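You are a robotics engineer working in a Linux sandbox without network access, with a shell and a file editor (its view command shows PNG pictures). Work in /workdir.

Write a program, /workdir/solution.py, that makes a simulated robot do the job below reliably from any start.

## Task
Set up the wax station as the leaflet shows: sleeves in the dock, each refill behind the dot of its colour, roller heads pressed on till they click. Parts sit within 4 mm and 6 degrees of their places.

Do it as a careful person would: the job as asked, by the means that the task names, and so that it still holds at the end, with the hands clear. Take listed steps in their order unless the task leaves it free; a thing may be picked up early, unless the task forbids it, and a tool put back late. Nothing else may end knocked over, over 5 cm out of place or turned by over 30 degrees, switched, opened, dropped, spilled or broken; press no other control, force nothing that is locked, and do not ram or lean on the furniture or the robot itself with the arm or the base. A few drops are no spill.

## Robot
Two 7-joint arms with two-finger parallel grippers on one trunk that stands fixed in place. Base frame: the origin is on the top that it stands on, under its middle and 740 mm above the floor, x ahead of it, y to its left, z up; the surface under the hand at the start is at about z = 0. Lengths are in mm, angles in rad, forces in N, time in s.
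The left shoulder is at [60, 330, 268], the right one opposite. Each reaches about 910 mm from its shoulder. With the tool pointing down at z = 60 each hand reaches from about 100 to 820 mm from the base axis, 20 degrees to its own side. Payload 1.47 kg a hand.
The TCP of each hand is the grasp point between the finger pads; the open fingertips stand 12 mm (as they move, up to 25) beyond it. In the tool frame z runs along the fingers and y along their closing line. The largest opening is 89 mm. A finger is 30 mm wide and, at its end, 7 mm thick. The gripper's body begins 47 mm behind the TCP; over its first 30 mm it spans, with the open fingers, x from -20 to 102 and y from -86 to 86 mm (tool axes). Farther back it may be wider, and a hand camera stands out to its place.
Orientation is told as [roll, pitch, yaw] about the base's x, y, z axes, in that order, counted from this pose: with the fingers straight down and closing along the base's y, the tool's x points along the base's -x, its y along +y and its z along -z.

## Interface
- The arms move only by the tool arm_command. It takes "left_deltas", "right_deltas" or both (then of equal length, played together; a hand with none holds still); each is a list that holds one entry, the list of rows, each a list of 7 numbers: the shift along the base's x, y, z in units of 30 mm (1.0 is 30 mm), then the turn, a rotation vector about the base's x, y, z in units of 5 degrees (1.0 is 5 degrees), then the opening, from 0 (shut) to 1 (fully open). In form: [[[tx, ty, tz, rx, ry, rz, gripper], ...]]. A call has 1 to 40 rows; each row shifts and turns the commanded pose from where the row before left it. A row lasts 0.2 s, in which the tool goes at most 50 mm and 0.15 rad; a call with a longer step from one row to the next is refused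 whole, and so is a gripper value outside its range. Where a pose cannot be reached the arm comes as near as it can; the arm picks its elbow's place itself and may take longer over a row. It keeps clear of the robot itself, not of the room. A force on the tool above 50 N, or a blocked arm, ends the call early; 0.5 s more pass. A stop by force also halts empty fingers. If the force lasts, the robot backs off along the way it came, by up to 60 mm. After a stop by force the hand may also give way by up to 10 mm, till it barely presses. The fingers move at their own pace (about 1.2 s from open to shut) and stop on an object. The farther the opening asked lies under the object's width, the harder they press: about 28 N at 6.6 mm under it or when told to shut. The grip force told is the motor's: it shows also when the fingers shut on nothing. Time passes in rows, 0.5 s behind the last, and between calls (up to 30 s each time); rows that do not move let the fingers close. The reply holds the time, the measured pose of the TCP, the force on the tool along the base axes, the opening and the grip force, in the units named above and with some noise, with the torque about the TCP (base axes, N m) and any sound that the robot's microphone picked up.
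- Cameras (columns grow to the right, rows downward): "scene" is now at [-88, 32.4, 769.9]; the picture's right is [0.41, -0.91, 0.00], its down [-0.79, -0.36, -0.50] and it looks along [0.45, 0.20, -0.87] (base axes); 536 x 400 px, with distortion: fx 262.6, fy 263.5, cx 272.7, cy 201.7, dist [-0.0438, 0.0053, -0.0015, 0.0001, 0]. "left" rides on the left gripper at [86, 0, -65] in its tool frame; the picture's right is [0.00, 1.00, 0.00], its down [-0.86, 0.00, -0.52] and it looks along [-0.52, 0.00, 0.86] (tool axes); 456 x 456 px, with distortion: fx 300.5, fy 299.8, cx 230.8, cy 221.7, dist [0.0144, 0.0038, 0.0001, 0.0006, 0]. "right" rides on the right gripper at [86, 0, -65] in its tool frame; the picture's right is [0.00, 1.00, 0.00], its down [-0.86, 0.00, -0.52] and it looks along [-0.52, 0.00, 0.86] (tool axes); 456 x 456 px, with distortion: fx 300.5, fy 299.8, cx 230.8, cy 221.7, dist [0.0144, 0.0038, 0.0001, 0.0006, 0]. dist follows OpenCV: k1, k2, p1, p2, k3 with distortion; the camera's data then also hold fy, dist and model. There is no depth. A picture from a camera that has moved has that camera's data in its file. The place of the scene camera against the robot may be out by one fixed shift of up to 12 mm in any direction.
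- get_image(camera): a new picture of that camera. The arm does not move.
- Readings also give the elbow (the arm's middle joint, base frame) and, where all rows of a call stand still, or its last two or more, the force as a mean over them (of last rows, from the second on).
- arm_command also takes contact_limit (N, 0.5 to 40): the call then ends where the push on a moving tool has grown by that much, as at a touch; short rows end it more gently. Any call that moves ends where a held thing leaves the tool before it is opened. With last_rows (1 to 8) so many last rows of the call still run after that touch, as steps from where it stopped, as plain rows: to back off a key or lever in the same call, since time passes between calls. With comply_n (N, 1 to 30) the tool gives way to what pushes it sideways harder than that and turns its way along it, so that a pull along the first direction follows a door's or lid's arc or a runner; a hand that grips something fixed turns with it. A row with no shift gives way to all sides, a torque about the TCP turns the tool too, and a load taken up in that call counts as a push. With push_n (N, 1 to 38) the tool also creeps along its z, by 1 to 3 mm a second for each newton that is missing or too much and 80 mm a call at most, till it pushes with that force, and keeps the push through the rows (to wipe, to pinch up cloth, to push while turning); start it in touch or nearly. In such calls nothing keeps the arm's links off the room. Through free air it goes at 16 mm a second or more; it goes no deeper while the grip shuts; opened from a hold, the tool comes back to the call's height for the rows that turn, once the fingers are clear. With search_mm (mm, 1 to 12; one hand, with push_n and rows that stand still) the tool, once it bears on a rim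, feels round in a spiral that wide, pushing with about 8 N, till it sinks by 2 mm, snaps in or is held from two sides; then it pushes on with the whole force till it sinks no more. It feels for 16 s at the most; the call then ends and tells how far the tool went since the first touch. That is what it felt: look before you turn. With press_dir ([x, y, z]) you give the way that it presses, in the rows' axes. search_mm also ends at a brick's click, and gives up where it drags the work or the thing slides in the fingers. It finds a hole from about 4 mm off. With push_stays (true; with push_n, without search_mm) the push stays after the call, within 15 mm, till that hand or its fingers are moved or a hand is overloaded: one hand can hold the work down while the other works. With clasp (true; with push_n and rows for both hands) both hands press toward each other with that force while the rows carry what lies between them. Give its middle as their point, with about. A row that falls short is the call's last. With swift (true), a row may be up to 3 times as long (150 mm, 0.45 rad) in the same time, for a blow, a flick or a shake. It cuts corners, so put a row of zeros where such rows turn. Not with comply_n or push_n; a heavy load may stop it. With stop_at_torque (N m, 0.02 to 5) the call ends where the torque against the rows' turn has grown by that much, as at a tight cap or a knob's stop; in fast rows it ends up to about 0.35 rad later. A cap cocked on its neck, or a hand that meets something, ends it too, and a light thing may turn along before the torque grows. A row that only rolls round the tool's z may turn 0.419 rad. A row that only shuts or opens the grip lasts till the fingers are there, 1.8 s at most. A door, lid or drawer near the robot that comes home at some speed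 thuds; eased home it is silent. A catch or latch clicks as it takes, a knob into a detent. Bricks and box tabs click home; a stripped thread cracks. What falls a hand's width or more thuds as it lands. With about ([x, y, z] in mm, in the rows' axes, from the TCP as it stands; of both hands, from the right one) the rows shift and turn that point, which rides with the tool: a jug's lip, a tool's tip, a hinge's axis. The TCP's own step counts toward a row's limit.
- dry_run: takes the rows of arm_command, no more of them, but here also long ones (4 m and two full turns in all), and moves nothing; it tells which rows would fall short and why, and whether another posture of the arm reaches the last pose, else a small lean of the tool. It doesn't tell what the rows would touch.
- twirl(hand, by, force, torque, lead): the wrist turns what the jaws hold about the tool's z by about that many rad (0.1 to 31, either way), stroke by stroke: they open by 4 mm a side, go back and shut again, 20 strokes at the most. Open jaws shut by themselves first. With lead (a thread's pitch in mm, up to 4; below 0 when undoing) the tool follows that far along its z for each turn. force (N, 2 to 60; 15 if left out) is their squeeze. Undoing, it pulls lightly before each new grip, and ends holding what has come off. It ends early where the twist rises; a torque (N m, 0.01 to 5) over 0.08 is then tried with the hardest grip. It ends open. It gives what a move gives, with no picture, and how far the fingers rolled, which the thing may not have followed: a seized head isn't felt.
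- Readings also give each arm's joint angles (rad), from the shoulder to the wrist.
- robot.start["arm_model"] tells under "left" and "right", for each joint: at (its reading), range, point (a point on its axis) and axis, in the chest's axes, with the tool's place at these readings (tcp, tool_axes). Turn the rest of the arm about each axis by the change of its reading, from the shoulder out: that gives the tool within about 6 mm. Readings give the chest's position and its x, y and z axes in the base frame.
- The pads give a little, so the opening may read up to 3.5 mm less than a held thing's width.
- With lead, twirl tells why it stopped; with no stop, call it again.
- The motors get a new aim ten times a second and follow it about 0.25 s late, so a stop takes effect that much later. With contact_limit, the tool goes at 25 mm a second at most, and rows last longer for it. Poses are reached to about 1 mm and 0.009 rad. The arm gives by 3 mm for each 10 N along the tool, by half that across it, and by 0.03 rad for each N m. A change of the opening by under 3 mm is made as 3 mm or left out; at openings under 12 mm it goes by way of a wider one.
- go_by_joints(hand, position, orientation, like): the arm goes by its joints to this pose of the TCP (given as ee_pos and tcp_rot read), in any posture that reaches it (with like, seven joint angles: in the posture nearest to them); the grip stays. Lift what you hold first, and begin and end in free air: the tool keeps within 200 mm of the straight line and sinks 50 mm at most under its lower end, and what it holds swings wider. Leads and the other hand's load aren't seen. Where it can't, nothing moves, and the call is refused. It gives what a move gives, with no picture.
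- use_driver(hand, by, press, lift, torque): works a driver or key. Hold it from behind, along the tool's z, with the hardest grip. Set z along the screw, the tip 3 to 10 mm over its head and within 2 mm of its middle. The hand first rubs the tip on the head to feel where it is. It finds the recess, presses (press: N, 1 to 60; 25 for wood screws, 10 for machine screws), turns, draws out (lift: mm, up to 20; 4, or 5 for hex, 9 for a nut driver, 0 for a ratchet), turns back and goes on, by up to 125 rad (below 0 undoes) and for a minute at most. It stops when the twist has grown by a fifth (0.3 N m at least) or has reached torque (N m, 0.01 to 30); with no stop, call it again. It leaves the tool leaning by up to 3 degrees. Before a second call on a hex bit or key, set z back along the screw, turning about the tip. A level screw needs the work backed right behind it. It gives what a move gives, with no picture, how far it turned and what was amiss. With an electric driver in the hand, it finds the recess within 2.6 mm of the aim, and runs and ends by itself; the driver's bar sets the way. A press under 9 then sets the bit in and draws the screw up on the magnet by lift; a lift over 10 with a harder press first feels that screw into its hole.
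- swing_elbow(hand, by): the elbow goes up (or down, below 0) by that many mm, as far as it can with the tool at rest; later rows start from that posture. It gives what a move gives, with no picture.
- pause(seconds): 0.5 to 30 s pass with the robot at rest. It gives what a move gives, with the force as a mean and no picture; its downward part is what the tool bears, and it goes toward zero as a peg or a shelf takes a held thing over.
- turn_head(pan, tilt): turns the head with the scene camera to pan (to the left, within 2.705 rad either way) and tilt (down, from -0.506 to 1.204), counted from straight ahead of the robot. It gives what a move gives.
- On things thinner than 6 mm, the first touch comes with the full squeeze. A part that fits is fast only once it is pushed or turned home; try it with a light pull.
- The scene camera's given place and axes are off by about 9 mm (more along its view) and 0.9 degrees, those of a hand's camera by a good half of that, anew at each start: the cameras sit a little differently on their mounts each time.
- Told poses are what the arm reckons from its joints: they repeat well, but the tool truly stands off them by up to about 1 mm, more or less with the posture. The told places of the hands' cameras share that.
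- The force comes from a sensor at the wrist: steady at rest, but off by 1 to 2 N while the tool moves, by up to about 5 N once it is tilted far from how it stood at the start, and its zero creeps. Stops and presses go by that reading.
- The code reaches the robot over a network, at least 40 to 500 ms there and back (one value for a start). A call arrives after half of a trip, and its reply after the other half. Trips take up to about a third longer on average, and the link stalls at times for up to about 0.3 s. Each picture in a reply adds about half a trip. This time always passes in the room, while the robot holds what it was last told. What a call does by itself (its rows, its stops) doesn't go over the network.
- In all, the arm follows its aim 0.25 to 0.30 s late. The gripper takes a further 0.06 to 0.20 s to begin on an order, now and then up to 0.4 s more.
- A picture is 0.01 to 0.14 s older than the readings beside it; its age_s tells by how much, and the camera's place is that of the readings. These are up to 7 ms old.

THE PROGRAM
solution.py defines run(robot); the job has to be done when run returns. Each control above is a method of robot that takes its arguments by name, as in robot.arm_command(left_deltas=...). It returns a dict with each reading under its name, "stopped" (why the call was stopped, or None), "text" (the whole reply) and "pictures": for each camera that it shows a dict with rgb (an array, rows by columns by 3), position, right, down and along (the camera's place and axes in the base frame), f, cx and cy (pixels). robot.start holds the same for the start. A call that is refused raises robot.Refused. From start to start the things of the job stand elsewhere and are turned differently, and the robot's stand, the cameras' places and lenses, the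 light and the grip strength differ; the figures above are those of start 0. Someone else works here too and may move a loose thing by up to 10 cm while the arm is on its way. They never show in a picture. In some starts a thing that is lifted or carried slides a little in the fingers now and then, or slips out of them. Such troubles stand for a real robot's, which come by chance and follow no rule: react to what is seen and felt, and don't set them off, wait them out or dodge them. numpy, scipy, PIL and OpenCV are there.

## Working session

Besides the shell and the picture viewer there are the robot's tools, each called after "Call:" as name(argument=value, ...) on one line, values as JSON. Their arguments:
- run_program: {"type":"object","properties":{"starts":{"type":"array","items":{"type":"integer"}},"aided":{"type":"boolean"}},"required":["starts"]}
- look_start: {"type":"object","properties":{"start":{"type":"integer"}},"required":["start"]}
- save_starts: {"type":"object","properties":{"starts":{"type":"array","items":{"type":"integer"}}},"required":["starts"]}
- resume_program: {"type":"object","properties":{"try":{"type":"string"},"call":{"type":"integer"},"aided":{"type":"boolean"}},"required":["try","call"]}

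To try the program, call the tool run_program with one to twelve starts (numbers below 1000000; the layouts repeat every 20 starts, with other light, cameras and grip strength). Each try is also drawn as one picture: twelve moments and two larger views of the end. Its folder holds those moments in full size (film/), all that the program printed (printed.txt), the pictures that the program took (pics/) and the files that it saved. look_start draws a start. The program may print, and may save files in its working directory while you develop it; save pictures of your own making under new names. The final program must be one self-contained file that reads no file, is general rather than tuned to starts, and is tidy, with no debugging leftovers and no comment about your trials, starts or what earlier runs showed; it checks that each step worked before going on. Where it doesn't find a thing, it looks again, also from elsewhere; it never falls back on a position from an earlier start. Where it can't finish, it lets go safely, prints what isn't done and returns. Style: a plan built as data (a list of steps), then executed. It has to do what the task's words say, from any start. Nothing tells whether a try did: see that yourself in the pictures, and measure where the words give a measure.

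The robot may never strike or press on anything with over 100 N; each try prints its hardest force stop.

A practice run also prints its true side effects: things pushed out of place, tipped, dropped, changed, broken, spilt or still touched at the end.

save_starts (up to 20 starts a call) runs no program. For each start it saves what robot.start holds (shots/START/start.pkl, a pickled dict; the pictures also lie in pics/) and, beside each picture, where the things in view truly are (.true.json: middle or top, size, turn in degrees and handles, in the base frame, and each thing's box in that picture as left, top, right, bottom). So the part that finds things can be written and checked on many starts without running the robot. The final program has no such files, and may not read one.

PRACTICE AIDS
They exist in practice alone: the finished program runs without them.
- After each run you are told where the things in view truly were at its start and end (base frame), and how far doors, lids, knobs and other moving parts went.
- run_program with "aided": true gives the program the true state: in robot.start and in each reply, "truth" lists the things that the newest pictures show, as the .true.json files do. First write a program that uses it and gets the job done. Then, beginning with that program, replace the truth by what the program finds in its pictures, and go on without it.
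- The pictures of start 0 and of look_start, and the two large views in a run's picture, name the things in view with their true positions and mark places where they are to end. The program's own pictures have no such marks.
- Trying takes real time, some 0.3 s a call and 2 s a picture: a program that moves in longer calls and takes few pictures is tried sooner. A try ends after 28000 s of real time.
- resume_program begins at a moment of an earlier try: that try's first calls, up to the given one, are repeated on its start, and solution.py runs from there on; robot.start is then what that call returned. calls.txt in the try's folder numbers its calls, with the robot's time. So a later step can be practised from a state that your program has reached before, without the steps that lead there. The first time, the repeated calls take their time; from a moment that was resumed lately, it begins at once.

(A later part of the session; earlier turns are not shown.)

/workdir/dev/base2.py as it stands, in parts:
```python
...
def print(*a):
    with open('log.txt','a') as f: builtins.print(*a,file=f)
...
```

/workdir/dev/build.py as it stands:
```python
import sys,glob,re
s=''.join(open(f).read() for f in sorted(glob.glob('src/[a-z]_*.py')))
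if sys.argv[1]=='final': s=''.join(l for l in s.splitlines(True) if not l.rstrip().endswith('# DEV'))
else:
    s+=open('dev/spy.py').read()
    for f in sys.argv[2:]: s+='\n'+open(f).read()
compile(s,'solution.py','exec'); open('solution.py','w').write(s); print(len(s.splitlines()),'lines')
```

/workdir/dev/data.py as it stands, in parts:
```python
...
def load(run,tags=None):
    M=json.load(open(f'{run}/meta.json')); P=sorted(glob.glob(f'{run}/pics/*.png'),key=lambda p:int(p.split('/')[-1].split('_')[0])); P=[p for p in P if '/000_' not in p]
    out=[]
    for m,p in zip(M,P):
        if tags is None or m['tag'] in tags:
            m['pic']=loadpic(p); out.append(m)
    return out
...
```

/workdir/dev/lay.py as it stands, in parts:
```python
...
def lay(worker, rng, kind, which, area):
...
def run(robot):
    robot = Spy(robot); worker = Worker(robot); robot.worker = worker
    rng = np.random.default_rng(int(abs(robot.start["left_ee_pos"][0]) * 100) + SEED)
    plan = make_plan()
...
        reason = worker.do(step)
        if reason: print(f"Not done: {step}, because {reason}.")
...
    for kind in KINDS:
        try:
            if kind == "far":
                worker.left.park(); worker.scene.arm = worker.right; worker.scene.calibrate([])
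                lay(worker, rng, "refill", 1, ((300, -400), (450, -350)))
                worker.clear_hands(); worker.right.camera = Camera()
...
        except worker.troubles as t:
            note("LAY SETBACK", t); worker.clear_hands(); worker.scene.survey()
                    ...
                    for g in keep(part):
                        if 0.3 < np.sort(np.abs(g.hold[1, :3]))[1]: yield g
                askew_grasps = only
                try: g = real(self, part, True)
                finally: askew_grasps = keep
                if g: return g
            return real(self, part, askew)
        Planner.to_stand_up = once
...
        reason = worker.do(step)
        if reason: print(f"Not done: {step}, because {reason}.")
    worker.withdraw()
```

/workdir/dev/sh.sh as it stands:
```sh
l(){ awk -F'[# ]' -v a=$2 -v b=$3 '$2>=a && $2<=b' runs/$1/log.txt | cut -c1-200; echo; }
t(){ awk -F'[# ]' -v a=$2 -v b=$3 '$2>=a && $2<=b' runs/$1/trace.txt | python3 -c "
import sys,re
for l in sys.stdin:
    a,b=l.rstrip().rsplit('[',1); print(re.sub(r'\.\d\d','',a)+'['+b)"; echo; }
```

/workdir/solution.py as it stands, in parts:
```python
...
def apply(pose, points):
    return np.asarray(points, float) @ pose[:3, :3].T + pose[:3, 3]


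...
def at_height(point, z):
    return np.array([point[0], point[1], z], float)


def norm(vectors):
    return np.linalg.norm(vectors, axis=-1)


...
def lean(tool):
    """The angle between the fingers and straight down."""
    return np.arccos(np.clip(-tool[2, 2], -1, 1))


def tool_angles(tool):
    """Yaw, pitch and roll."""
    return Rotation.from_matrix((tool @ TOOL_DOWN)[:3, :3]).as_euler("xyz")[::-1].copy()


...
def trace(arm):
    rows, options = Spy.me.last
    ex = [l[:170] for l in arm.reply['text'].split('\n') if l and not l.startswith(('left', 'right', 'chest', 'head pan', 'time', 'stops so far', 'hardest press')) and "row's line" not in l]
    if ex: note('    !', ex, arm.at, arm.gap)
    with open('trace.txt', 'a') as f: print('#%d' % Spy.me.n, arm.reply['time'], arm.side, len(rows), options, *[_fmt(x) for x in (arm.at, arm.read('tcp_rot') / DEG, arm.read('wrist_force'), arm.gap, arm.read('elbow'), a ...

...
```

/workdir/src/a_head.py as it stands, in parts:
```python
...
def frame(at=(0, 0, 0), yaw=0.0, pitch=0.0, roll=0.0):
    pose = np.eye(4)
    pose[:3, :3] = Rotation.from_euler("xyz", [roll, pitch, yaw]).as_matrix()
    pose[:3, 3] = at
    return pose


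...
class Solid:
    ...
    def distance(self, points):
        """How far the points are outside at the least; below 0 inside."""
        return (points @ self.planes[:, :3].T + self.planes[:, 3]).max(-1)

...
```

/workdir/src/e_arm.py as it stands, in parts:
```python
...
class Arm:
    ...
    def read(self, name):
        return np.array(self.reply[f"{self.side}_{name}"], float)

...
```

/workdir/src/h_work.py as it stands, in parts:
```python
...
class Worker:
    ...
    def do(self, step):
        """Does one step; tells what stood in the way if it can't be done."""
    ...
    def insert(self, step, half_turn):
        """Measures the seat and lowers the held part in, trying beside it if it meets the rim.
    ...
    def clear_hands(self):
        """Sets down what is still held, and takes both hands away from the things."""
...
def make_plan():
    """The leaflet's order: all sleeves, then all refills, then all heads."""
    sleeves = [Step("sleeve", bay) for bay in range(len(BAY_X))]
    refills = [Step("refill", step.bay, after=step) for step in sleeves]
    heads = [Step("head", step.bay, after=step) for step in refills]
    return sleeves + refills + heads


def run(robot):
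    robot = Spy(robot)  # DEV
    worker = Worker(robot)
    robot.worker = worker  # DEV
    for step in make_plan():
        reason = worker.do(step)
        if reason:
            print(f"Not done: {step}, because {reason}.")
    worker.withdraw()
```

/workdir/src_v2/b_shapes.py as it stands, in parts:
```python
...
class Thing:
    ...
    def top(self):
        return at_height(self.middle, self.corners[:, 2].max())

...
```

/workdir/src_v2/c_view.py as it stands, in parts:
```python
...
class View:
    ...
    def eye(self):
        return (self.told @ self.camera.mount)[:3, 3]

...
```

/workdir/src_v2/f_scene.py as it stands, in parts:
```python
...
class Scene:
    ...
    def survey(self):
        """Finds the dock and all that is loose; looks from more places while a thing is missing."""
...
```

```bash
cd /workdir && python3 - <<'E'
s=open('dev/lay.py').read()
s=s.replace("""    worker.clear_hands(); worker.scene.survey()
    for kind in KINDS:""","""    plan = make_plan()
    worker.clear_hands(); worker.scene.survey(); worker.surveyed = True
    for step in plan[:globals().get("FIRST", 0)]:
        reason = worker.do(step)
        if reason: print(f"Not done: {step}, because {reason}.")
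    worker.surveyed = False
    for kind in KINDS:""")
s=s.replace("""    for step in make_plan():
        reason""","""    for step in plan[globals().get("FIRST", 0):]:
        reason""")
open('dev/lay.py','w').write(s)
E
tail -45 dev/lay.py
echo 'SEED=2; LEAN=0; KINDS=("head","head"); FIRST=6' > dev/_k.py; python3 dev/build.py dev dev/_k.py dev/lay.py && python3 -c "import solution" && echo ok
```

```text
                p = frame(at, a - heading(g.rest[:, 2]) + np.pi * rng.integers(2)) @ g.rest
                body = apply(p, part.shape.solids[0].samples())
                if all(t.distance(body) > 3 for t in S.others(part) if t is not base) and P.room(part, p, g)[0] >= 6 and worker.arm.reaches(g.tool(p)):
                    place = p; break
        worker.take(part, g, views); put(worker, g, place)
    note("LAY done", kind, place)

def run(robot):
    robot = Spy(robot); worker = Worker(robot); robot.worker = worker
    rng = np.random.default_rng(int(abs(robot.start["left_ee_pos"][0]) * 100) + SEED)
    plan = make_plan()
    worker.clear_hands(); worker.scene.survey(); worker.surveyed = True
    for step in plan[:globals().get("FIRST", 0)]:
        reason = worker.do(step)
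        if reason: print(f"Not done: {step}, because {reason}.")
    worker.surveyed = False
    for kind in KINDS:
        try:
            if kind == "far":
                worker.left.park(); worker.scene.arm = worker.right; worker.scene.calibrate([])
                lay(worker, rng, "refill", 1, ((300, -400), (450, -350)))
                worker.clear_hands(); worker.right.camera = Camera()
            else: lay(worker, rng, kind, int(rng.random() < 0.7), globals().get('AREA', ((120, -300), (420, 300))))
        except worker.troubles as t:
            note("LAY SETBACK", t); worker.clear_hands(); worker.scene.survey()
    if globals().get("ASKEW"):
        real, seen = Planner.to_stand_up, set()
        def once(self, part, askew):
            if not part.upright and id(part) not in seen:
                seen.add(id(part))
                global askew_grasps
                keep = askew_grasps
                def only(part):
                    for g in keep(part):
                        if 0.3 < np.sort(np.abs(g.hold[1, :3]))[1]: yield g
                askew_grasps = only
                try: g = real(self, part, True)
                finally: askew_grasps = keep
                if g: return g
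            return real(self, part, askew)
        Planner.to_stand_up = once
    for step in plan[globals().get("FIRST", 0):]:
        reason = worker.do(step)
        if reason: print(f"Not done: {step}, because {reason}.")
    worker.withdraw()
1683 lines
ok
```

Call:
run_program(starts=[157,177,158,176,196,197], aided=true)

```text
start 157: the program ran to its end; ended at 660 s after 459 calls; force stops 0; side effects: none; picture: runs/042_start157/film.png
truly, at the start (base frame, mm): wax heater dock middle [277.0, 196.0, 23.0], turned -89.0 degrees; heater sleeve middle [231.0, 553.0, 56.0], turned 56.0 degrees; honey wax refill middle [289.0, -94.0, 66.0], turned -78.0 degrees; heater sleeve middle [220.0, 470.0, 56.0], turned -90.0 degrees; aloe wax refill middle [305.0, -165.0, 66.0], turned -78.0 degrees; heater sleeve middle [220.0, 382.0, 56.0], turned -90.0 degrees; berry wax refill middle [274.0, -24.0, 66.0], turned -78.0 degrees; roller head middle [194.0, -33.0, 21.0], turned -78.0 degrees; roller head middle [211.0, -112.0, 21.0], turned -78.0 degrees; roller head middle [228.0, -190.0, 21.0], turned -78.0 degrees; wax station leaflet middle [479.0, 155.0, 133.0], turned -94.0 degrees; wax refill board middle [250.0, -103.0, 15.0], turned -78.0 degrees
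truly, at the end (base frame, mm): wax heater dock middle [277.0, 196.0, 23.0], turned -89.0 degrees; heater sleeve middle [284.0, 274.0, 68.0], turned -89.0 degrees; honey wax refill middle [284.0, 273.0, 88.0], turned -89.0 degrees; heater sleeve middle [287.0, 119.0, 68.0], turned 91.0 degrees; aloe wax refill middle [285.0, 198.0, 88.0], turned -89.0 degrees; heater sleeve middle [285.0, 197.0, 68.0], turned -89.0 degrees; berry wax refill middle [287.0, 120.0, 88.0], turned -89.0 degrees; roller head middle [284.0, 273.0, 153.0], turned -89.0 degrees; roller head middle [287.0, 120.0, 153.0], turned -89.0 degrees; roller head middle [285.0, 198.0, 153.0], turned -89.0 degrees; heater sleeve board middle [220.0, 470.0, 3.0], turned -90.0 degrees
Setback with the head in bay 2: the head is no longer where it was.

start 177: the program ran to its end; ended at 808 s after 500 calls; force stops 0; side effects: none; picture: runs/042_start177/film.png
truly, at the start (base frame, mm): wax heater dock middle [277.0, 196.0, 23.0], turned -89.0 degrees; heater sleeve middle [231.0, 553.0, 56.0], turned 56.0 degrees; honey wax refill middle [289.0, -94.0, 66.0], turned -78.0 degrees; heater sleeve middle [220.0, 470.0, 56.0], turned -90.0 degrees; aloe wax refill middle [305.0, -165.0, 66.0], turned -78.0 degrees; heater sleeve middle [220.0, 382.0, 56.0], turned -90.0 degrees; berry wax refill middle [274.0, -24.0, 66.0], turned -78.0 degrees; roller head middle [194.0, -33.0, 21.0], turned -78.0 degrees; roller head middle [211.0, -112.0, 21.0], turned -78.0 degrees; roller head middle [228.0, -190.0, 21.0], turned -78.0 degrees; wax station leaflet middle [479.0, 155.0, 133.0], turned -94.0 degrees; wax refill board middle [250.0, -103.0, 15.0], turned -78.0 degrees
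truly, at the end (base frame, mm): wax heater dock middle [277.0, 196.0, 23.0], turned -89.0 degrees; heater sleeve middle [284.0, 274.0, 68.0], turned -89.0 degrees; honey wax refill middle [284.0, 274.0, 88.0], turned -89.0 degrees; heater sleeve middle [288.0, 119.0, 68.0], turned 91.0 degrees; aloe wax refill middle [286.0, 195.0, 88.0], turned -89.0 degrees; heater sleeve middle [286.0, 196.0, 68.0], turned -89.0 degrees; berry wax refill middle [288.0, 120.0, 88.0], turned -89.0 degrees; roller head middle [284.0, 274.0, 153.0], turned -90.0 degrees; roller head middle [286.0, 195.0, 153.0], turned -89.0 degrees; roller head middle [288.0, 120.0, 153.0], turned 91.0 degrees; heater sleeve board middle [220.0, 470.0, 3.0], turned -90.0 degrees

start 158: the program ran to its end; ended at 913 s after 528 calls; force stops 0; side effects: none; picture: runs/042_start158/film.png
truly, at the start (base frame, mm): wax heater dock middle [308.0, 94.0, 23.0], turned -94.0 degrees; heater sleeve middle [281.0, 482.0, 56.0], turned 156.0 degrees; honey wax refill middle [310.0, -190.0, 66.0], turned -90.0 degrees; heater sleeve middle [253.0, 356.0, 56.0], turned 18.0 degrees; aloe wax refill middle [310.0, -262.0, 66.0], turned -90.0 degrees; heater sleeve middle [270.0, 282.0, 56.0], turned -90.0 degrees; berry wax refill middle [310.0, -118.0, 66.0], turned -90.0 degrees; roller head middle [230.0, -110.0, 21.0], turned -90.0 degrees; roller head middle [221.0, -195.0, 21.0], turned -33.0 degrees; roller head middle [230.0, -270.0, 21.0], turned -90.0 degrees; wax station leaflet middle [502.0, 136.0, 133.0], turned -87.0 degrees; wax refill board middle [270.0, -190.0, 15.0], turned -90.0 degrees
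truly, at the end (base frame, mm): wax heater dock middle [308.0, 94.0, 23.0], turned -94.0 degrees; heater sleeve middle [322.0, 172.0, 68.0], turned 86.0 degrees; honey wax refill middle [322.0, 173.0, 88.0], turned -94.0 degrees; heater sleeve middle [310.0, 15.0, 68.0], turned -94.0 degrees; aloe wax refill middle [315.0, 95.0, 88.0], turned -95.0 degrees; heater sleeve middle [315.0, 94.0, 68.0], turned -95.0 degrees; berry wax refill middle [310.0, 16.0, 88.0], turned -94.0 degrees; roller head middle [322.0, 173.0, 154.0], turned -94.0 degrees; roller head middle [310.0, 16.0, 153.0], turned -95.0 degrees; roller head middle [315.0, 95.0, 153.0], turned -95.0 degrees; heater sleeve board middle [270.0, 370.0, 3.0], turned -90.0 degrees
Setback with the head in bay 2: it slipped out of the fingers.
Setback with the head in bay 2: the head is no longer where it was.

start 176: the program ran to its end; ended at 1089 s after 552 calls; force stops 0; side effects: none; picture: runs/042_start176/film.png
truly, at the start (base frame, mm): wax heater dock middle [300.0, 191.0, 23.0], turned -70.0 degrees; heater sleeve middle [270.0, 558.0, 56.0], turned -90.0 degrees; honey wax refill middle [310.0, -90.0, 66.0], turned -90.0 degrees; heater sleeve middle [259.0, 476.0, 56.0], turned 174.0 degrees; aloe wax refill middle [310.0, -162.0, 66.0], turned -90.0 degrees; heater sleeve middle [270.0, 382.0, 56.0], turned -90.0 degrees; berry wax refill middle [310.0, -18.0, 66.0], turned -90.0 degrees; roller head middle [230.0, -10.0, 21.0], turned -90.0 degrees; roller head middle [230.0, -90.0, 21.0], turned -90.0 degrees; roller head middle [230.0, -170.0, 21.0], turned -90.0 degrees; wax station leaflet middle [523.0, 183.0, 133.0], turned -90.0 degrees; wax refill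 board middle [270.0, -90.0, 15.0], turned -90.0 degrees
truly, at the end (base frame, mm): wax heater dock middle [300.0, 190.0, 23.0], turned -70.0 degrees; heater sleeve middle [335.0, 120.0, 68.0], turned 110.0 degrees; honey wax refill middle [282.0, 265.0, 88.0], turned -70.0 degrees; heater sleeve middle [281.0, 266.0, 68.0], turned 110.0 degrees; aloe wax refill middle [309.0, 192.0, 88.0], turned -70.0 degrees; heater sleeve middle [308.0, 193.0, 68.0], turned -70.0 degrees; berry wax refill middle [335.0, 119.0, 88.0], turned -70.0 degrees; roller head middle [335.0, 119.0, 153.0], turned -70.0 degrees; roller head middle [282.0, 266.0, 153.0], turned -70.0 degrees; roller head middle [309.0, 192.0, 153.0], turned -70.0 degrees; heater sleeve board middle [270.0, 470.0, 3.0], turned -90.0 degrees
Setback with the sleeve in bay 2: it slipped out of the fingers.

start 196: the program ran to its end; ended at 813 s after 510 calls; force stops 0; side effects: none; picture: runs/042_start196/film.png
truly, at the start (base frame, mm): wax heater dock middle [300.0, 191.0, 23.0], turned -70.0 degrees; heater sleeve middle [270.0, 558.0, 56.0], turned -90.0 degrees; honey wax refill middle [310.0, -90.0, 66.0], turned -90.0 degrees; heater sleeve middle [259.0, 476.0, 56.0], turned 174.0 degrees; aloe wax refill middle [310.0, -162.0, 66.0], turned -90.0 degrees; heater sleeve middle [270.0, 382.0, 56.0], turned -90.0 degrees; berry wax refill middle [310.0, -18.0, 66.0], turned -90.0 degrees; roller head middle [230.0, -10.0, 21.0], turned -90.0 degrees; roller head middle [230.0, -90.0, 21.0], turned -90.0 degrees; roller head middle [230.0, -170.0, 21.0], turned -90.0 degrees; wax station leaflet middle [523.0, 183.0, 133.0], turned -90.0 degrees; wax refill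 board middle [270.0, -90.0, 15.0], turned -90.0 degrees
truly, at the end (base frame, mm): wax heater dock middle [300.0, 190.0, 23.0], turned -70.0 degrees; heater sleeve middle [335.0, 121.0, 68.0], turned 110.0 degrees; honey wax refill middle [281.0, 267.0, 88.0], turned -70.0 degrees; heater sleeve middle [280.0, 267.0, 68.0], turned 110.0 degrees; aloe wax refill middle [308.0, 193.0, 88.0], turned -70.0 degrees; heater sleeve middle [308.0, 193.0, 68.0], turned -70.0 degrees; berry wax refill middle [334.0, 122.0, 88.0], turned -70.0 degrees; roller head middle [308.0, 193.0, 153.0], turned -70.0 degrees; roller head middle [281.0, 267.0, 153.0], turned -69.0 degrees; roller head middle [334.0, 122.0, 153.0], turned 110.0 degrees; heater sleeve board middle [270.0, 470.0, 3.0], turned -90.0 degrees
Setback with the head in bay 2: it slipped out of the fingers.

start 197: the program ran to its end; ended at 599 s after 395 calls; force stops 0; side effects: none; picture: runs/042_start197/film.png
truly, at the start (base frame, mm): wax heater dock middle [277.0, 196.0, 23.0], turned -89.0 degrees; heater sleeve middle [231.0, 553.0, 56.0], turned 56.0 degrees; honey wax refill middle [289.0, -94.0, 66.0], turned -78.0 degrees; heater sleeve middle [220.0, 470.0, 56.0], turned -90.0 degrees; aloe wax refill middle [305.0, -165.0, 66.0], turned -78.0 degrees; heater sleeve middle [220.0, 382.0, 56.0], turned -90.0 degrees; berry wax refill middle [274.0, -24.0, 66.0], turned -78.0 degrees; roller head middle [194.0, -33.0, 21.0], turned -78.0 degrees; roller head middle [211.0, -112.0, 21.0], turned -78.0 degrees; roller head middle [228.0, -190.0, 21.0], turned -78.0 degrees; wax station leaflet middle [479.0, 155.0, 133.0], turned -94.0 degrees; wax refill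 board middle [250.0, -103.0, 15.0], turned -78.0 degrees
truly, at the end (base frame, mm): wax heater dock middle [277.0, 196.0, 23.0], turned -89.0 degrees; heater sleeve middle [284.0, 273.0, 68.0], turned -89.0 degrees; honey wax refill middle [284.0, 273.0, 88.0], turned -89.0 degrees; heater sleeve middle [288.0, 118.0, 68.0], turned 91.0 degrees; aloe wax refill middle [286.0, 195.0, 88.0], turned -89.0 degrees; heater sleeve middle [286.0, 196.0, 68.0], turned -89.0 degrees; berry wax refill middle [288.0, 118.0, 88.0], turned -89.0 degrees; roller head middle [286.0, 195.0, 153.0], turned -89.0 degrees; roller head middle [284.0, 273.0, 153.0], turned -89.0 degrees; roller head middle [288.0, 118.0, 153.0], turned -89.0 degrees; heater sleeve board middle [220.0, 470.0, 3.0], turned -90.0 degrees
```

```bash
cd /workdir && python3 dev/sum.py 042 | grep -E "^042|^    "
```

```text
042_start157
    #247 LAY no place head
    #314 LAY no place head
    #368 SETBACK head in bay 2 the head is no longer where it was
042_start158
    #247 LAY no place head
    #314 LAY no place head
    #379 STANDUP left head <229 -270 5 y89 t0> 51 False [179 0 0]
    #388 SETBACK head in bay 2 it slipped out of the fingers
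    #421 STANDUP left head <243 -269 4 y95 t0> 25 False [95 -10 -0]
    #432 SETDOWN <190 -0 -0 y100 t0> [100 -9 -0] [79 236 550]
    #441 SETBACK head in bay 2 the head is no longer where it was
042_start176
    #65 SETBACK sleeve in bay 2 it slipped out of the fingers
    #300 LAY done head <238 66 25 y60 t90>
    #367 LAY no place head
    #458 STANDUP left head <238 66 26 y0 t90> 25 False [58 -0 -0]
    #469 SETDOWN <227 -23 34 y3 t90> [60 -0 -0] [70 249 555]
    #482 STANDUP left head <227 -24 31 y-116 t91> 25 False [59 31 -0]
    #508 SETDOWN <233 -17 17 y80 t30> [79 -30 0] [128 181 517]
042_start177
    #275 LAY done head <162 58 25 y29 t90>
    #343 LAY no place head
    #436 STANDUP left head <161 58 25 y-142 t90> 25 False [158 -20 0]
    #455 SETDOWN <206 -29 17 y-160 t30> [19 39 0] [176 246 528]
042_start196
    #257 LAY no place head
    #324 LAY no place head
    #385 SETBACK head in bay 2 it slipped out of the fingers
    #442 STANDUP left head <252 -27 23 y89 t112> 51 False [-179 -26 -0]
    #464 ! ['the left forearm leant on something, up to 59 N', 'stopped in row 12 (left hand): the arm was blocked (forearm on something outside)'] [152 -6 49] 50
    #465 ! ['the left forearm leant on something, up to 58 N', 'stopped in row 14 (left hand): the arm was blocked (forearm on something outside)'] [155 -13 30] 50
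    #465 SETDOWN <144 -14 8 y-91 t32> [-3 52 -3] [313 331 423]
    #466 ! ['the left forearm leant on something, up to 10 N'] [155 -13 30] 66
    #474 UNWIND [260 129 360] [1 -0 -0 2 -0 1 -1]
042_start197
    #206 LAY none head
    #273 LAY no place head
```

```bash
cd /workdir && . dev/sh.sh; l 042_start196 440 480; t 042_start196 455 475; ls runs/042_start196 runs/042_start196/film; python3 - <<'E'
import pickle,glob
f=sorted(glob.glob('shots/*/start.pkl'))[0]
d=pickle.load(open(f,'rb')); import pprint; pprint.pprint(d['arm_model']['left'])
E
```

```text
#442   STANDUP left head <252.4 -27.1 23.4 y89.8 t112>(err 0.4 -1.1 -0.1 y-0.2) 51 False [-179.94 -26.59 -0.54]
#444   hover head <251.6 -26.4 23.3 y89.2 t112>(err -0.5 -0.6 -0.3 y-0.8) 0.78
#444   grasp head <252.4 -27.0 23.6 y89.7 t112>(err 0.3 -1.0 0.1 y-0.3) 51 67 14.92 [-10.46 0.00 22.88]
#448   gripped head 50.80 1.67 0.50
#464     ! ['the left forearm leant on something, up to 59 N', 'stopped in row 12 (left hand): the arm was blocked (forearm on something outside); the commanded pose is now the measured one'] [152.70 
#465     ! ['the left forearm leant on something, up to 58 N', 'stopped in row 14 (left hand): the arm was blocked (forearm on something outside); the commanded pose is now the measured one'] [155.50 
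#465   SETDOWN <144.0 -14.3 8.4 y-91.0 t32> [-3.50 52.71 -3.09] [313.90 331.00 423.90]
#466     ! ['the left forearm leant on something, up to 10 N'] [155.60 -13.10 30.40] 66.50
#474   UNWIND [260.00 129.60 360.20] [1.81 -0.88 -0.59 2.20 -0.44 1.72 -1.87]
#479   singly [0.46 0.38]
#479   near head <148.4 -13.8 11.7 y-92.5 t50>(err -8.1 0.2 6.3 y-0.5) 0.15
#479 found head <146.0 -12.8 -1.8 y88.0 t0>(err 1.0 0.2 -1.8 y0.0) 0.69
#479   lean head <146.5 -13.3 -2.0 y87.9 t2>(err 1.1 0.0 -2.0 y-0.1) 0.73 0.02

#455 712.8 left 6 {} [231 -18 243] [-0 0 119] [0 0 0] 50 [73 373 562] [1.49 -0.31 -0.34 2.30 -0.12 1.12 0.16]
#456 714.7 left 6 {} [210 -13 242] [0 14 90] [-0 0 0] 50 [82 443 543] [1.57 -0.55 -0.42 2.54 -0.16 0.89 -0.30]
#457 716.6 left 6 {} [191 -9 243] [0 27 60] [-0 0 0] 50 [128 488 511] [1.78 -0.74 -0.72 2.62 -0.09 0.83 -0.91]
#458 718.5 left 6 {} [170 -4 243] [-0 41 29] [0 0 0] 50 [201 483 480] [2.09 -0.84 -1.08 2.50 -0.00 1.03 -1.46]
#459 720.5 left 6 {} [150 -0 243] [0 54 -0] [-0 0 0] 50 [280 415 449] [2.55 -0.93 -1.44 2.21 0.01 1.42 -1.79]
#460 722.1 left 0 swing_elbow [150 0 242] [0 54 0] [-0 0 0] 50 [140 326 553] [2.47 -0.21 -1.57 2.17 0.53 1.60 -2.33]
#461 723.3 left 2 {} [150 0 215] [0 55 0] [0 0 0] 50 [159 329 548] [2.60 -0.27 -1.69 2.22 0.49 1.51 -2.34]
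#462 725.2 left 6 {} [150 -0 51] [-0 55 -0] [-0 0 0] 50 [294 331 451] [2.94 -0.81 -2.06 2.29 0.04 1.06 -2.21]
#463 726.4 left 0 swing_elbow [150 0 52] [0 55 -0] [0 0 0] 50 [271 305 476] [3.05 -0.69 -2.17 2.29 0.21 1.08 -2.35]
#464 730.1 left 16 {'contact_limit': 4} [152 -6 49] [-1 54 -1] [0 0 0] 50 [302 335 441] [2.92 -0.86 -2.03 2.29 -0.02 1.04 -2.17]
#465 733.8 left 14 {'contact_limit': 8} [155 -13 30] [-3 52 -3] [-0 0 -0] 50 [313 331 423] [2.95 -0.93 -2.06 2.26 -0.10 1.00 -2.15]
#466 735.1 left 1 {} [155 -13 30] [-3 52 -3] [-0 0 0] 66 [312 332 424] [2.95 -0.93 -2.06 2.26 -0.10 1.00 -2.15]
#467 736.8 left 5 {} [195 -13 60] [-3 52 -3] [-0 0 0] 66 [306 341 434] [2.91 -0.89 -2.02 2.16 -0.07 1.15 -2.17]
#468 738.6 left 5 {} [195 -13 214] [-3 52 -3] [-0 0 0] 66 [252 371 491] [2.66 -0.68 -1.66 2.09 0.13 1.44 -2.08]
#469 740.1 left 4 {} [195 -13 320] [-2 52 -3] [-0 0 0] 66 [230 378 507] [2.57 -0.63 -1.48 1.92 0.23 1.66 -1.97]
#470 741.7 left 4 {} [217 34 333] [-2 35 -3] [-0 0 0] 66 [185 421 522] [2.21 -0.60 -1.13 1.99 0.04 1.67 -1.97]
#471 743.2 left 4 {} [238 82 347] [-1 17 -3] [-0 0 0] 66 [158 470 510] [1.96 -0.73 -0.81 2.09 -0.20 1.68 -1.90]
#472 744.7 left 4 {} [260 129 360] [0 0 -3] [-0 0 0] 66 [134 515 489] [1.81 -0.88 -0.59 2.20 -0.45 1.72 -1.87]
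#473 745.8 left 2 {} [260 129 360] [0 0 -3] [-0 -0 0] 66 [135 514 489] [1.81 -0.88 -0.59 2.20 -0.44 1.72 -1.87]
#474 747.0 left 2 {} [260 129 360] [0 0 -3] [-0 0 0] 66 [135 514 489] [1.81 -0.88 -0.59 2.20 -0.44 1.72 -1.87]
#475 750.0 left 0 go_by_joints [260 130 359] [0 -0 89] [-0 0 0] 66 [-117 294 504] [-0.06 -0.81 0.51 2.21 0.36 1.66 -1.23]

runs/042_start196:
calls.txt
film
film.png
log.txt
meta.json
pics
printed.txt
solution.py
trace.txt

runs/042_start196/film:
00_0s.png
01_21s.png
02_46s.png
03_125s.png
04_161s.png
05_206s.png
06_272s.png
07_339s.png
08_421s.png
09_547s.png
10_684s.png
11_813s.png
{'at': [1.07512, -0.4962, -0.41155, 2.10591, -0.19216, 1.49714, -2.4178],
 'axis': [[0.0, 0.0, -1.0],
          [0.8796, 0.4756, 0.0],
          [0.2265, -0.4188, -0.8794],
          [0.6389, 0.7454, -0.1905],
          [-0.7479, 0.6597, 0.0731],
          [0.6615, 0.7499, -0.0001],
          [-0.0004, 0.0004, 1.0]],
 'point': [[60.0, 330.0, 0.0],
           [60.0, 330.0, 0.0],
           [-6.4, 452.7, 257.7],
           [32.2, 425.5, 280.6],
           [302.4, 207.0, 331.5],
           [302.4, 207.0, 331.5],
           [359.4, 156.6, 234.5]],
 'range': [[-3.05433, 3.05433],
           [-2.02458, 2.05949],
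           [-3.05433, 3.05433],
           [-0.05236, 3.15905],
           [-3.05433, 3.05433],
           [-1.65806, 3.10669],
           [-3.05433, 3.05433]],
 'slides': [False, False, False, False, False, False, False],
 'tcp': [359.5, 156.6, 84.7],
 'tool_axes': [[-1.0, -0.0009, -0.0004],
               [-0.0009, 1.0, -0.0004],
               [0.0004, -0.0004, -1.0]]}
```

View /workdir/runs/042_start196/film.png

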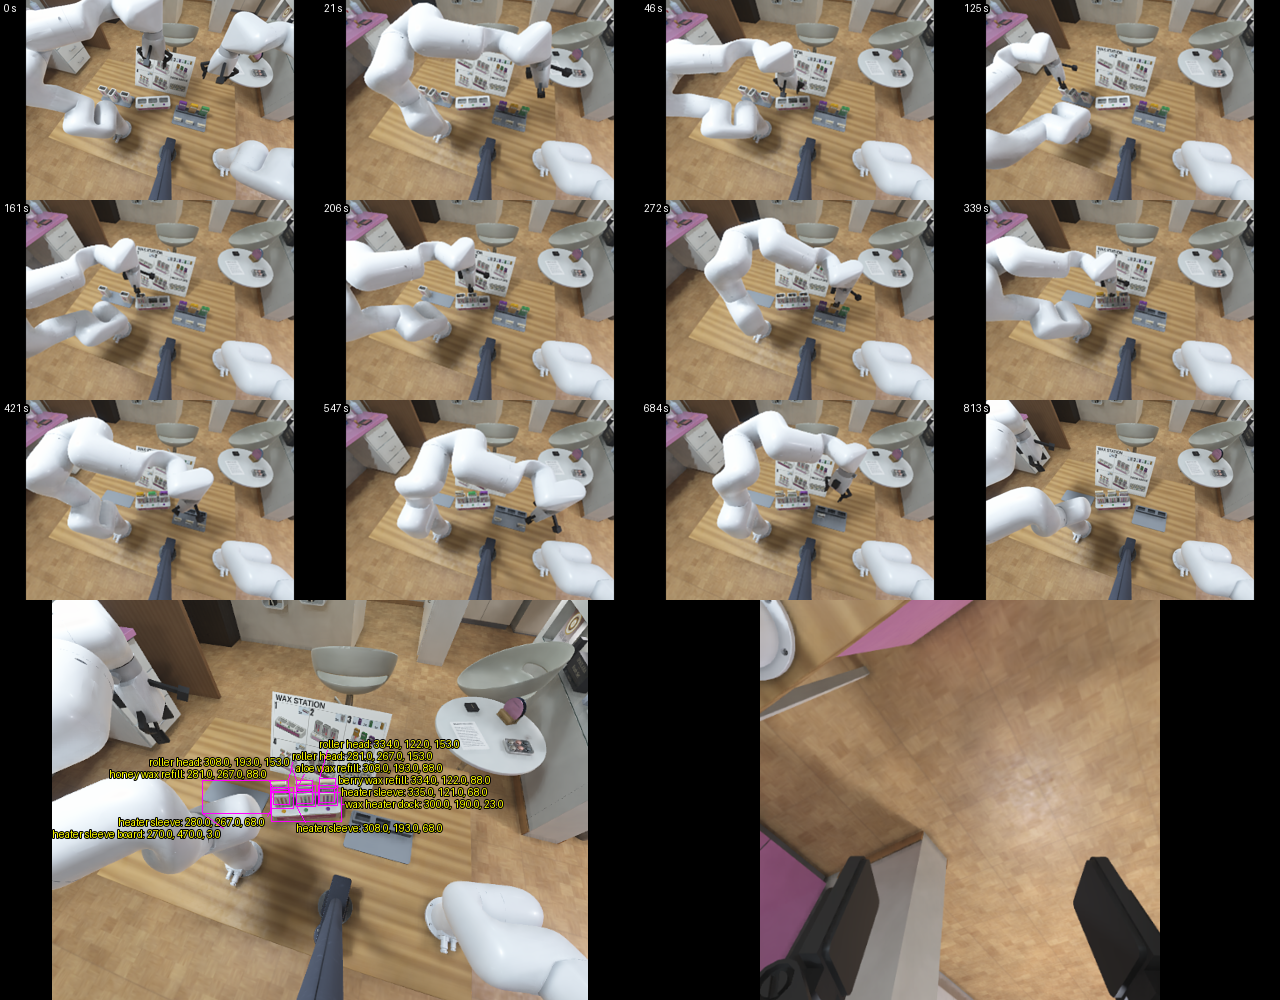

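```bash
cd /workdir && cat > dev/fk.py <<'E'
import pickle,glob,numpy as np,sys,re
sys.path.insert(0,'.')
from scipy.spatial.transform import Rotation as R
M=pickle.load(open(sorted(glob.glob('shots/*/start.pkl'))[0],'rb'))['arm_model']
def fk(q,side='left'):
    m=M[side]; T=np.eye(4); P=[];A=[]
    for a,p,q0,qi in zip(m['axis'],m['point'],m['at'],q):
        a,p=np.array(a),np.array(p)+[0,0,268]
        P.append(T[:3,:3]@p+T[:3,3]); A.append(T[:3,:3]@a)
        r=R.from_rotvec(a*(qi-q0)).as_matrix(); S=np.eye(4); S[:3,:3]=r; S[:3,3]=p-r@p; T=T@S
    return np.array(P),np.array(A),T[:3,:3]@(np.array(m['tcp'])+[0,0,268])+T[:3,3]
if __name__=='__main__':
    np.set_printoptions(suppress=True,precision=2)
    import solution as s
    things=[s.Thing('refill',pose=s.frame((334,122,30),-70*s.DEG)),s.Thing('sleeve',pose=s.frame((335,121,18),-70*s.DEG)),s.Thing('refill',pose=s.frame((308,193,30),-70*s.DEG)),s.Thing('leaflet',pose=s.frame((523,183,0),-90*s.DEG))]
    for q in ([2.94,-0.81,-2.06,2.29,0.04,1.06,-2.21],[3.05,-0.69,-2.17,2.29,0.21,1.08,-2.35],[2.92,-0.86,-2.03,2.29,-0.02,1.04,-2.17],[2.95,-0.93,-2.06,2.26,-0.10,1.00,-2.15]):
        P,A,t=fk(q); print('tcp',t,'elbow',P[3],'j6',P[5],'axis6',A[5],'forearm',A[4],'j7',P[6])
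        print('   dist j6',[round(x.distance([P[5]])) for x in things])
        c=things[0].corners-P[5]; B=np.array([A[4],A[5],np.cross(A[4],A[5])]); top=c[c[:,2]>c[:,2].max()-1]
        print((top@B.T).round())
E
python3 dev/fk.py; grep -l "leant" runs/*/log.txt | head -30; grep -h "leant" runs/*/log.txt | cut -c1-150 | head -40
```

```text
tcp [153.32  -0.84  51.02] elbow [293.89 330.58 452.18] j6 [327.82  59.33 231.69] axis6 [ 0.47  0.6  -0.65] forearm [0.1  0.7  0.71] j7 [275.16  -1.34 138.18]
   dist j6 [86, 114, 109, 172]
[[ -6. 100.  61.]
 [ -2. 109.  51.]
 [-32.  83.  34.]
 [-27.  93.  24.]]
tcp [150.6    0.09  51.34] elbow [272.46 306.06 475.16] j6 [323.53  54.72 235.24] axis6 [ 0.4   0.7  -0.59] forearm [0.03 0.63 0.78] j7 [274.01   0.44 136.25]
   dist j6 [91, 117, 114, 177]
[[-17. 110.  51.]
 [-13. 119.  40.]
 [-40.  89.  26.]
 [-37.  98.  15.]]
tcp [151.6   -5.82  49.26] elbow [301.8  336.31 441.55] j6 [326.1   58.08 228.64] axis6 [ 0.49  0.55 -0.67] forearm [0.13 0.72 0.68] j7 [272.57  -5.55 137.62]
   dist j6 [85, 111, 110, 172]
[[  1.  97.  62.]
 [  6. 107.  53.]
 [-25.  83.  34.]
 [-20.  92.  25.]]
tcp [157.33 -14.44  29.86] elbow [313.91 332.13 423.41] j6 [328.88  53.02 210.77] axis6 [ 0.52  0.52 -0.68] forearm [0.16 0.72 0.67] j7 [276.27 -12.98 120.91]
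   dist j6 [73, 93, 116, 164]
[[17. 84. 65.]
 [23. 94. 56.]
 [-8. 71. 36.]
 [-2. 81. 27.]]
runs/007_start3/log.txt
runs/009_start2/log.txt
runs/022_start17/log.txt
runs/022_start3/log.txt
runs/024_start8/log.txt
runs/042_start196/log.txt
None t 41.5 at [299.5 288.5 216.6] err [0. 0. 0.] F [-0.1 -0.3  0. ] T [0.04, 0.0, 0.0] gap 88.8 0.0 ['the left forearm leant on something, up to 32 N
None t 44.4 at [299.3 290.8 231.4] err [0. 0. 0.] F [-0.3 -0.2 -0.1] T [0.03, -0.04, -0.02] gap 88.8 0.1 ['the left forearm leant on something, up to 
None t 45.9 at [299.7 295.1 229.6] err [0. 0. 0.] F [-0.1 -0.3  0.1] T [0.04, 0.0, 0.0] gap 64.0 0.0 ['the left forearm leant on something, up to 24 N
None t 48.6 at [301.9 297.2 245.7] err [0. 0. 0.] F [ 0.6 -0.1 -0.2] T [0.02, 0.09, 0.01] gap 54.0 0.0 ['the left forearm leant on something, up to 60
None t 50.3 at [304.  306.4 234.9] err [0. 0. 0.] F [ 0.  -0.5  0. ] T [0.07, 0.0, 0.0] gap 54.0 0.0 ['the left forearm leant on something, up to 50 N
None t 52.5 at [304.4 306.5 234.6] err [ 0.4  0.1 -0.3] F [-0.1 -0.3  0. ] T [0.03, 0.0, 0.0] gap 0.0 19.9 ['the left forearm leant on something, up t
None t 53.7 at [304.4 306.5 234.6] err [ 0.4  0.1 -0.4] F [ 0.1 -0.2  0. ] T [0.02, 0.03, 0.0] gap 0.0 19.7 ['the left forearm leant on something, up 
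None t 55.1 at [304.  306.2 299.3] err [ 0.  -0.2 -0.7] F [-0.2  0.   0.2] T [0.0, -0.02, -0.01] gap 51.1 0.0 ['the left forearm leant on something, u
#101     ! ['the left forearm leant on something, up to 49 N', 'hardest press of base, trunk or arm so far: 47 N'] [357.30 110.90 244.90] 38.00
#102     ! ['the left forearm leant on something, up to 44 N', 'hardest press of base, trunk or arm so far: 47 N'] [355.70 110.30 245.20] 38.00
#103     ! ['the left forearm leant on something, up to 22 N', 'hardest press of base, trunk or arm so far: 47 N'] [354.80 110.10 245.40] 38.00
#104     ! ['the left forearm leant on something, up to 35 N', 'hardest press of base, trunk or arm so far: 47 N', 'stopped in row 2 (left hand): the 
#105     ! ['the left forearm leant on something, up to 6 N', 'hardest press of base, trunk or arm so far: 47 N'] [354.30 109.90 245.30] 48.30
#106     ! ['the left forearm leant on something, up to 27 N', 'hardest press of base, trunk or arm so far: 47 N', 'stopped in row 2 (left hand): the 
#92     ! ['the left forearm leant on something, up to 56 N', 'hardest press of base, trunk or arm so far: 54 N', 'stopped in row 14 (left hand): the 
#93     ! ['the left forearm leant on something, up to 26 N', 'hardest press of base, trunk or arm so far: 54 N'] [143.80 153.50 46.70] 54.40
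#94     ! ['the left forearm leant on something, up to 24 N', 'hardest press of base, trunk or arm so far: 54 N'] [165.70 188.70 75.10] 54.40
#87     ! ['the left forearm leant on something, up to 52 N', 'hardest press of base, trunk or arm so far: 50 N', 'stopped in row 20 (left hand): the 
#214     ! ['the left upper arm leant on something, up to 23 N', 'hardest press of base, trunk or arm so far: 50 N'] [202.10 235.90 99.90] 61.90
#63     ! ['the left forearm leant on something, up to 14 N'] [165.30 149.90 68.50] 38.10
#64     ! ['the left forearm leant on something, up to 52 N', 'stopped in row 11 (left hand): the arm was blocked (forearm on something outside); the 
#65     ! ['the left forearm leant on something, up to 22 N'] [167.10 150.60 52.40] 54.30
#66     ! ['the left forearm leant on something, up to 19 N'] [207.60 150.00 82.40] 54.30
#98     ! ['the left forearm leant on something, up to 52 N', 'stopped in row 2 (left hand): the arm was blocked (forearm on something outside); the c
#464     ! ['the left forearm leant on something, up to 59 N', 'stopped in row 12 (left hand): the arm was blocked (forearm on something outside); the
#465     ! ['the left forearm leant on something, up to 58 N', 'stopped in row 14 (left hand): the arm was blocked (forearm on something outside); the
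#466     ! ['the left forearm leant on something, up to 10 N'] [155.60 -13.10 30.40] 66.50
```

View /workdir/runs/042_start196/film/10_684s.png

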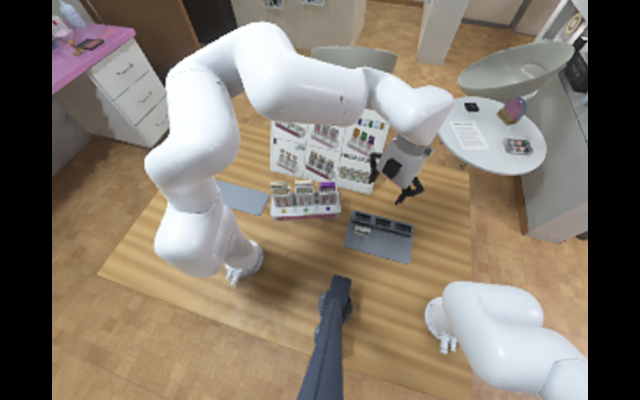

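```bash
cd /workdir && cat > dev/t24.py <<'E'
import sys,re,glob,numpy as np
sys.path.insert(0,'dev'); sys.path.insert(0,'.')
from fk import fk
import solution as s
np.set_printoptions(suppress=True,precision=1,linewidth=200)
D=[];seen=set()
for f in sorted(glob.glob('runs/0[2-4]*/trace.txt')):
    if int(f.split('/')[1][:3])<25: continue
    for l in open(f):
        v=[np.array(x.split(),float) for x in re.findall(r'\[([-\d. ]+)\]',l)]
        if len(v)<5: continue
        side='left' if ' left ' in l else 'right'
        at,rot,F,el,q=v[-5:]; tool=s.frame(at,*(rot*s.DEG)[::-1])@s.TOOL_DOWN
        if at[2]>130 or s.lean(tool)<20*s.DEG: continue
        key=(f,side,*np.round(at/30),*np.round(rot/10))
        if key in seen: continue
        seen.add(key)
        P,A,t=fk(q,side); D.append((side,tool,P,A,q,f))
print(len(D))
for fw in (0,100,200,300):
  for up in (100,200,250,300,400):
    E=[];Z=[]
    for side,tool,P,A,q,f in D:
        m=1 if side=='left' else -1; w=s.apply(tool,s.WRIST); z=tool[:3,2]
        hz=s.at_height(-z,0)
        to=np.array([60,330*m,268+up])+fw*hz-w; n=np.cross(to,z); n/=s.norm(n); d=np.cross(z,n)
        sg=np.sign(n@A[5]); pred=w+76*d+60*n*sg; true=P[5]+60*A[5]
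        E.append(s.norm(pred-true)); Z.append((pred-true)[2])
    print(fw,up,np.percentile(E,[50,90,99,100]),np.percentile(Z,[0,10,50,90,100]))
import collections
print(collections.Counter((side,np.sign(np.cross(np.array([60,330*(1 if side=='left' else -1),520])-s.apply(tool,s.WRIST),tool[:3,2])@A[5])) for side,tool,P,A,q,f in D))
low=sorted(D,key=lambda d:(d[2][5]+60*d[3][5])[2])[:25]
for side,tool,P,A,q,f in low: print(f.split('/')[1],side,tool[:3,3],s.tool_angles(tool)/s.DEG,'elbow',P[3],'bulge',P[5]+60*A[5],'wrist',s.apply(tool,s.WRIST),q[4])
E
python3 dev/t24.py
```

```text
288
0 100 [34.1 63.4 74.6 77.9] [-58.1 -45.7  -9.4  11.1  37.2]
0 200 [27.6 48.6 56.2 59.4] [-43.1 -31.7  -4.   13.5  45.3]
0 250 [27.7 41.9 53.1 57.5] [-36.6 -26.1  -3.3  15.5  48.8]
0 300 [23.5 38.8 52.6 61.3] [-30.8 -22.1  -2.5  16.9  51.9]
0 400 [17.4 36.8 62.6 67.8] [-21.3 -14.4  -0.8  21.1  57.3]
100 100 [38.8 75.  89.4 92.1] [-68.4 -54.8 -13.8   9.9  31.7]
100 200 [32.1 57.7 70.6 71.1] [-52.5 -39.6  -7.6  11.8  40.8]
100 250 [29.7 50.8 61.4 62. ] [-45.1 -32.6  -5.5  12.7  44.7]
100 300 [27.3 44.3 54.2 56.9] [-38.4 -27.2  -3.7  14.6  48.3]
100 400 [21.  37.9 55.8 64.2] [-27.  -18.6  -2.1  17.2  54.4]
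200 100 [ 48.3  87.6 103.3 106.5] [-79.2 -64.3 -18.2  10.1  27.6]
200 200 [36.7 68.9 83.8 86. ] [-62.6 -47.9 -11.7  10.5  35.8]
200 250 [33.4 60.3 74.4 76.9] [-54.6 -40.6  -8.7  11.8  40.2]
200 300 [30.9 53.2 65.5 67.8] [-47.1 -34.3  -6.1  12.4  44.2]
200 400 [25.2 41.4 55.7 60.2] [-34.  -24.1  -3.2  16.5  51. ]
300 100 [ 57.7 100.6 115.7 120.3] [-88.9 -74.1 -23.8  10.4  28.8]
300 200 [ 45.1  81.   98.1 100.2] [-73.1 -57.1 -16.6  10.1  30.2]
300 250 [39.3 72.5 88.2 91.7] [-64.9 -49.2 -12.7  10.7  35.1]
300 300 [35.1 63.4 79.8 82.7] [-56.8 -41.9  -9.7  11.8  39.6]
300 400 [30.  50.5 62.8 64.9] [-42.  -30.3  -5.1  13.1  47.2]
Counter({('left', np.float64(-1.0)): 279, ('right', np.float64(-1.0)): 9})
029_start113 left [ 214.4 -100.2   39.4] [ 0.4 54.9  0.1] elbow [354.  304.3 306.9] bulge [440.7  -9.5 148.9] wrist [418.9 -99.3 183.2] -0.44
042_start196 left [155.5 -13.8  30.2] [-3.5 52.7 -3.1] elbow [313.9 332.1 423.4] bulge [359.8  84.2 169.9] wrist [354.6 -12.5 181.4] -0.1
029_start113 left [ 214.4 -100.1   64.5] [ 0.4 54.8  0.1] elbow [349.4 303.9 332.9] bulge [438.9  -8.4 176. ] wrist [418.8 -99.2 208.5] -0.35
029_start113 left [ 255.8 -100.    67.9] [ 0.4 54.9 -0. ] elbow [353.6 303.5 309.4] bulge [477.6  -9.  176.3] wrist [460.3 -98.6 211.7] -0.42
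031_start119 left [160.4  25.7  28.4] [39.8 49.9 -0.1] elbow [259.2 429.9 465.4] bulge [253.7 226.9 176.3] wrist [307.  148.5 189.4] 0.23
042_start196 left [152.7  -6.3  49.7] [-1.7 54.  -1.4] elbow [301.8 336.3 441.6] bulge [355.5  91.2 188.2] wrist [355.1  -6.4 196.5] -0.02
042_start196 left [150.   -0.2  51.6] [-0.2 55.  -0.1] elbow [293.9 330.6 452.2] bulge [355.9  95.2 192.7] wrist [354.8  -0.8 195. ] 0.04
026_start18 left [156.9  72.5  44.4] [39.7 55.1 -0.1] elbow [212.3 455.4 490.9] bulge [248.4 273.1 193.1] wrist [314.4 203.9 187.4] 0.41
031_start119 left [160.1  25.6  53.4] [39.7 49.9 -0.2] elbow [237.8 442.2 478.8] bulge [255.  229.4 197.7] wrist [306.6 148.5 214.4] 0.26
031_start119 left [196.9 -38.7  99.2] [60. 55.  0.] elbow [263.8 461.9 440.3] bulge [237.4 202.7 202. ] wrist [299.3 138.6 242.6] 0.25
031_start119 left [228.1 216.4  25.7] [59.9 62.  -0.6] elbow [190.5 338.3 535.5] bulge [260.9 411.1 204.3] wrist [336.5 408.6 143.1] 0.85
042_start196 left [195.2 -13.1  60.5] [-3.6 52.7 -3.1] elbow [306.4 339.6 434.7] bulge [397.1  82.1 204.3] wrist [394.3 -12.2 211.7] -0.07
041_start176 left [147.8   0.2  34.2] [-0.  45.   0.1] elbow [275.9 326.2 473. ] bulge [330.7  97.9 204.6] wrist [324.5  -0.3 211. ] -0.02
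031_start119 left [205.2  27.7  29.9] [59.7 35.  -0.2] elbow [217.6 401.4 510.3] bulge [218.5 226.1 205.3] wrist [276.9 151.9 234.7] 0.35
031_start119 left [188.9  50.2  60.4] [39.8 49.9 -0.1] elbow [216.2 459.6 485.8] bulge [280.5 251.8 207.1] wrist [335.6 172.9 221.4] 0.21
031_start119 left [ 208.1 -193.9   31.1] [19.8 50.  -0.1] elbow [161.2 119.1 452.2] bulge [339.7 -47.  208.6] wrist [ 388.2 -128.5  191.7] 1.07
032_start129 left [210.6 -49.6  27.7] [ 0.1 54.8  0.3] elbow [177.3 143.7 468.4] bulge [383.8  31.6 213.1] wrist [414.8 -50.5 171.9] 0.78
026_start3 left [206.8  27.8  30. ] [60.  35.  -0.2] elbow [211.6 393.7 516.2] bulge [208.8 219.4 213.6] wrist [277.9 152.4 234.8] 0.57
026_start3 left [206.3  28.1  30. ] [60.1 34.9 -0.1] elbow [209.7 392.  517.7] bulge [209.3 219.8 214. ] wrist [277.2 152.3 235.1] 0.57
026_start18 left [157.5  72.5  69.3] [39.7 55.1  0. ] elbow [185.4 461.4 503.9] bulge [248.3 274.1 214. ] wrist [315.3 203.5 212.3] 0.43
027_start102 left [ 207.9 -100.3   27.8] [ 0.  49.9  0.1] elbow [193.4 151.1 465.1] bulge [372.5 -10.9 214.6] wrist [ 399.1 -100.8  188.8] 0.68
028_start110 left [213.8  70.3  30.7] [40.3 35.   0. ] elbow [200.9 424.3 512.7] bulge [280.2 247.8 214.6] wrist [323.2 163.  235.5] 0.07
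026_start18 left [188.6  99.1  73. ] [39.7 55.  -0.1] elbow [168.6 465.6 509.8] bulge [278.  300.  219.3] wrist [345.8 230.3 216.4] 0.35
026_start19 left [155.7  20.2  31. ] [39.9 55.  -0. ] elbow [116.7 222.7 539.8] bulge [236.4 188.3 219.9] wrist [312.9 151.5 174.4] 1.35
029_start121 left [199.7 -33.6  27.9] [59.7 50.2 -0.2] elbow [ 86.2 205.3 537.1] bulge [207.9 147.9 221.4] wrist [296.  132.7 187.8] 1.72
```

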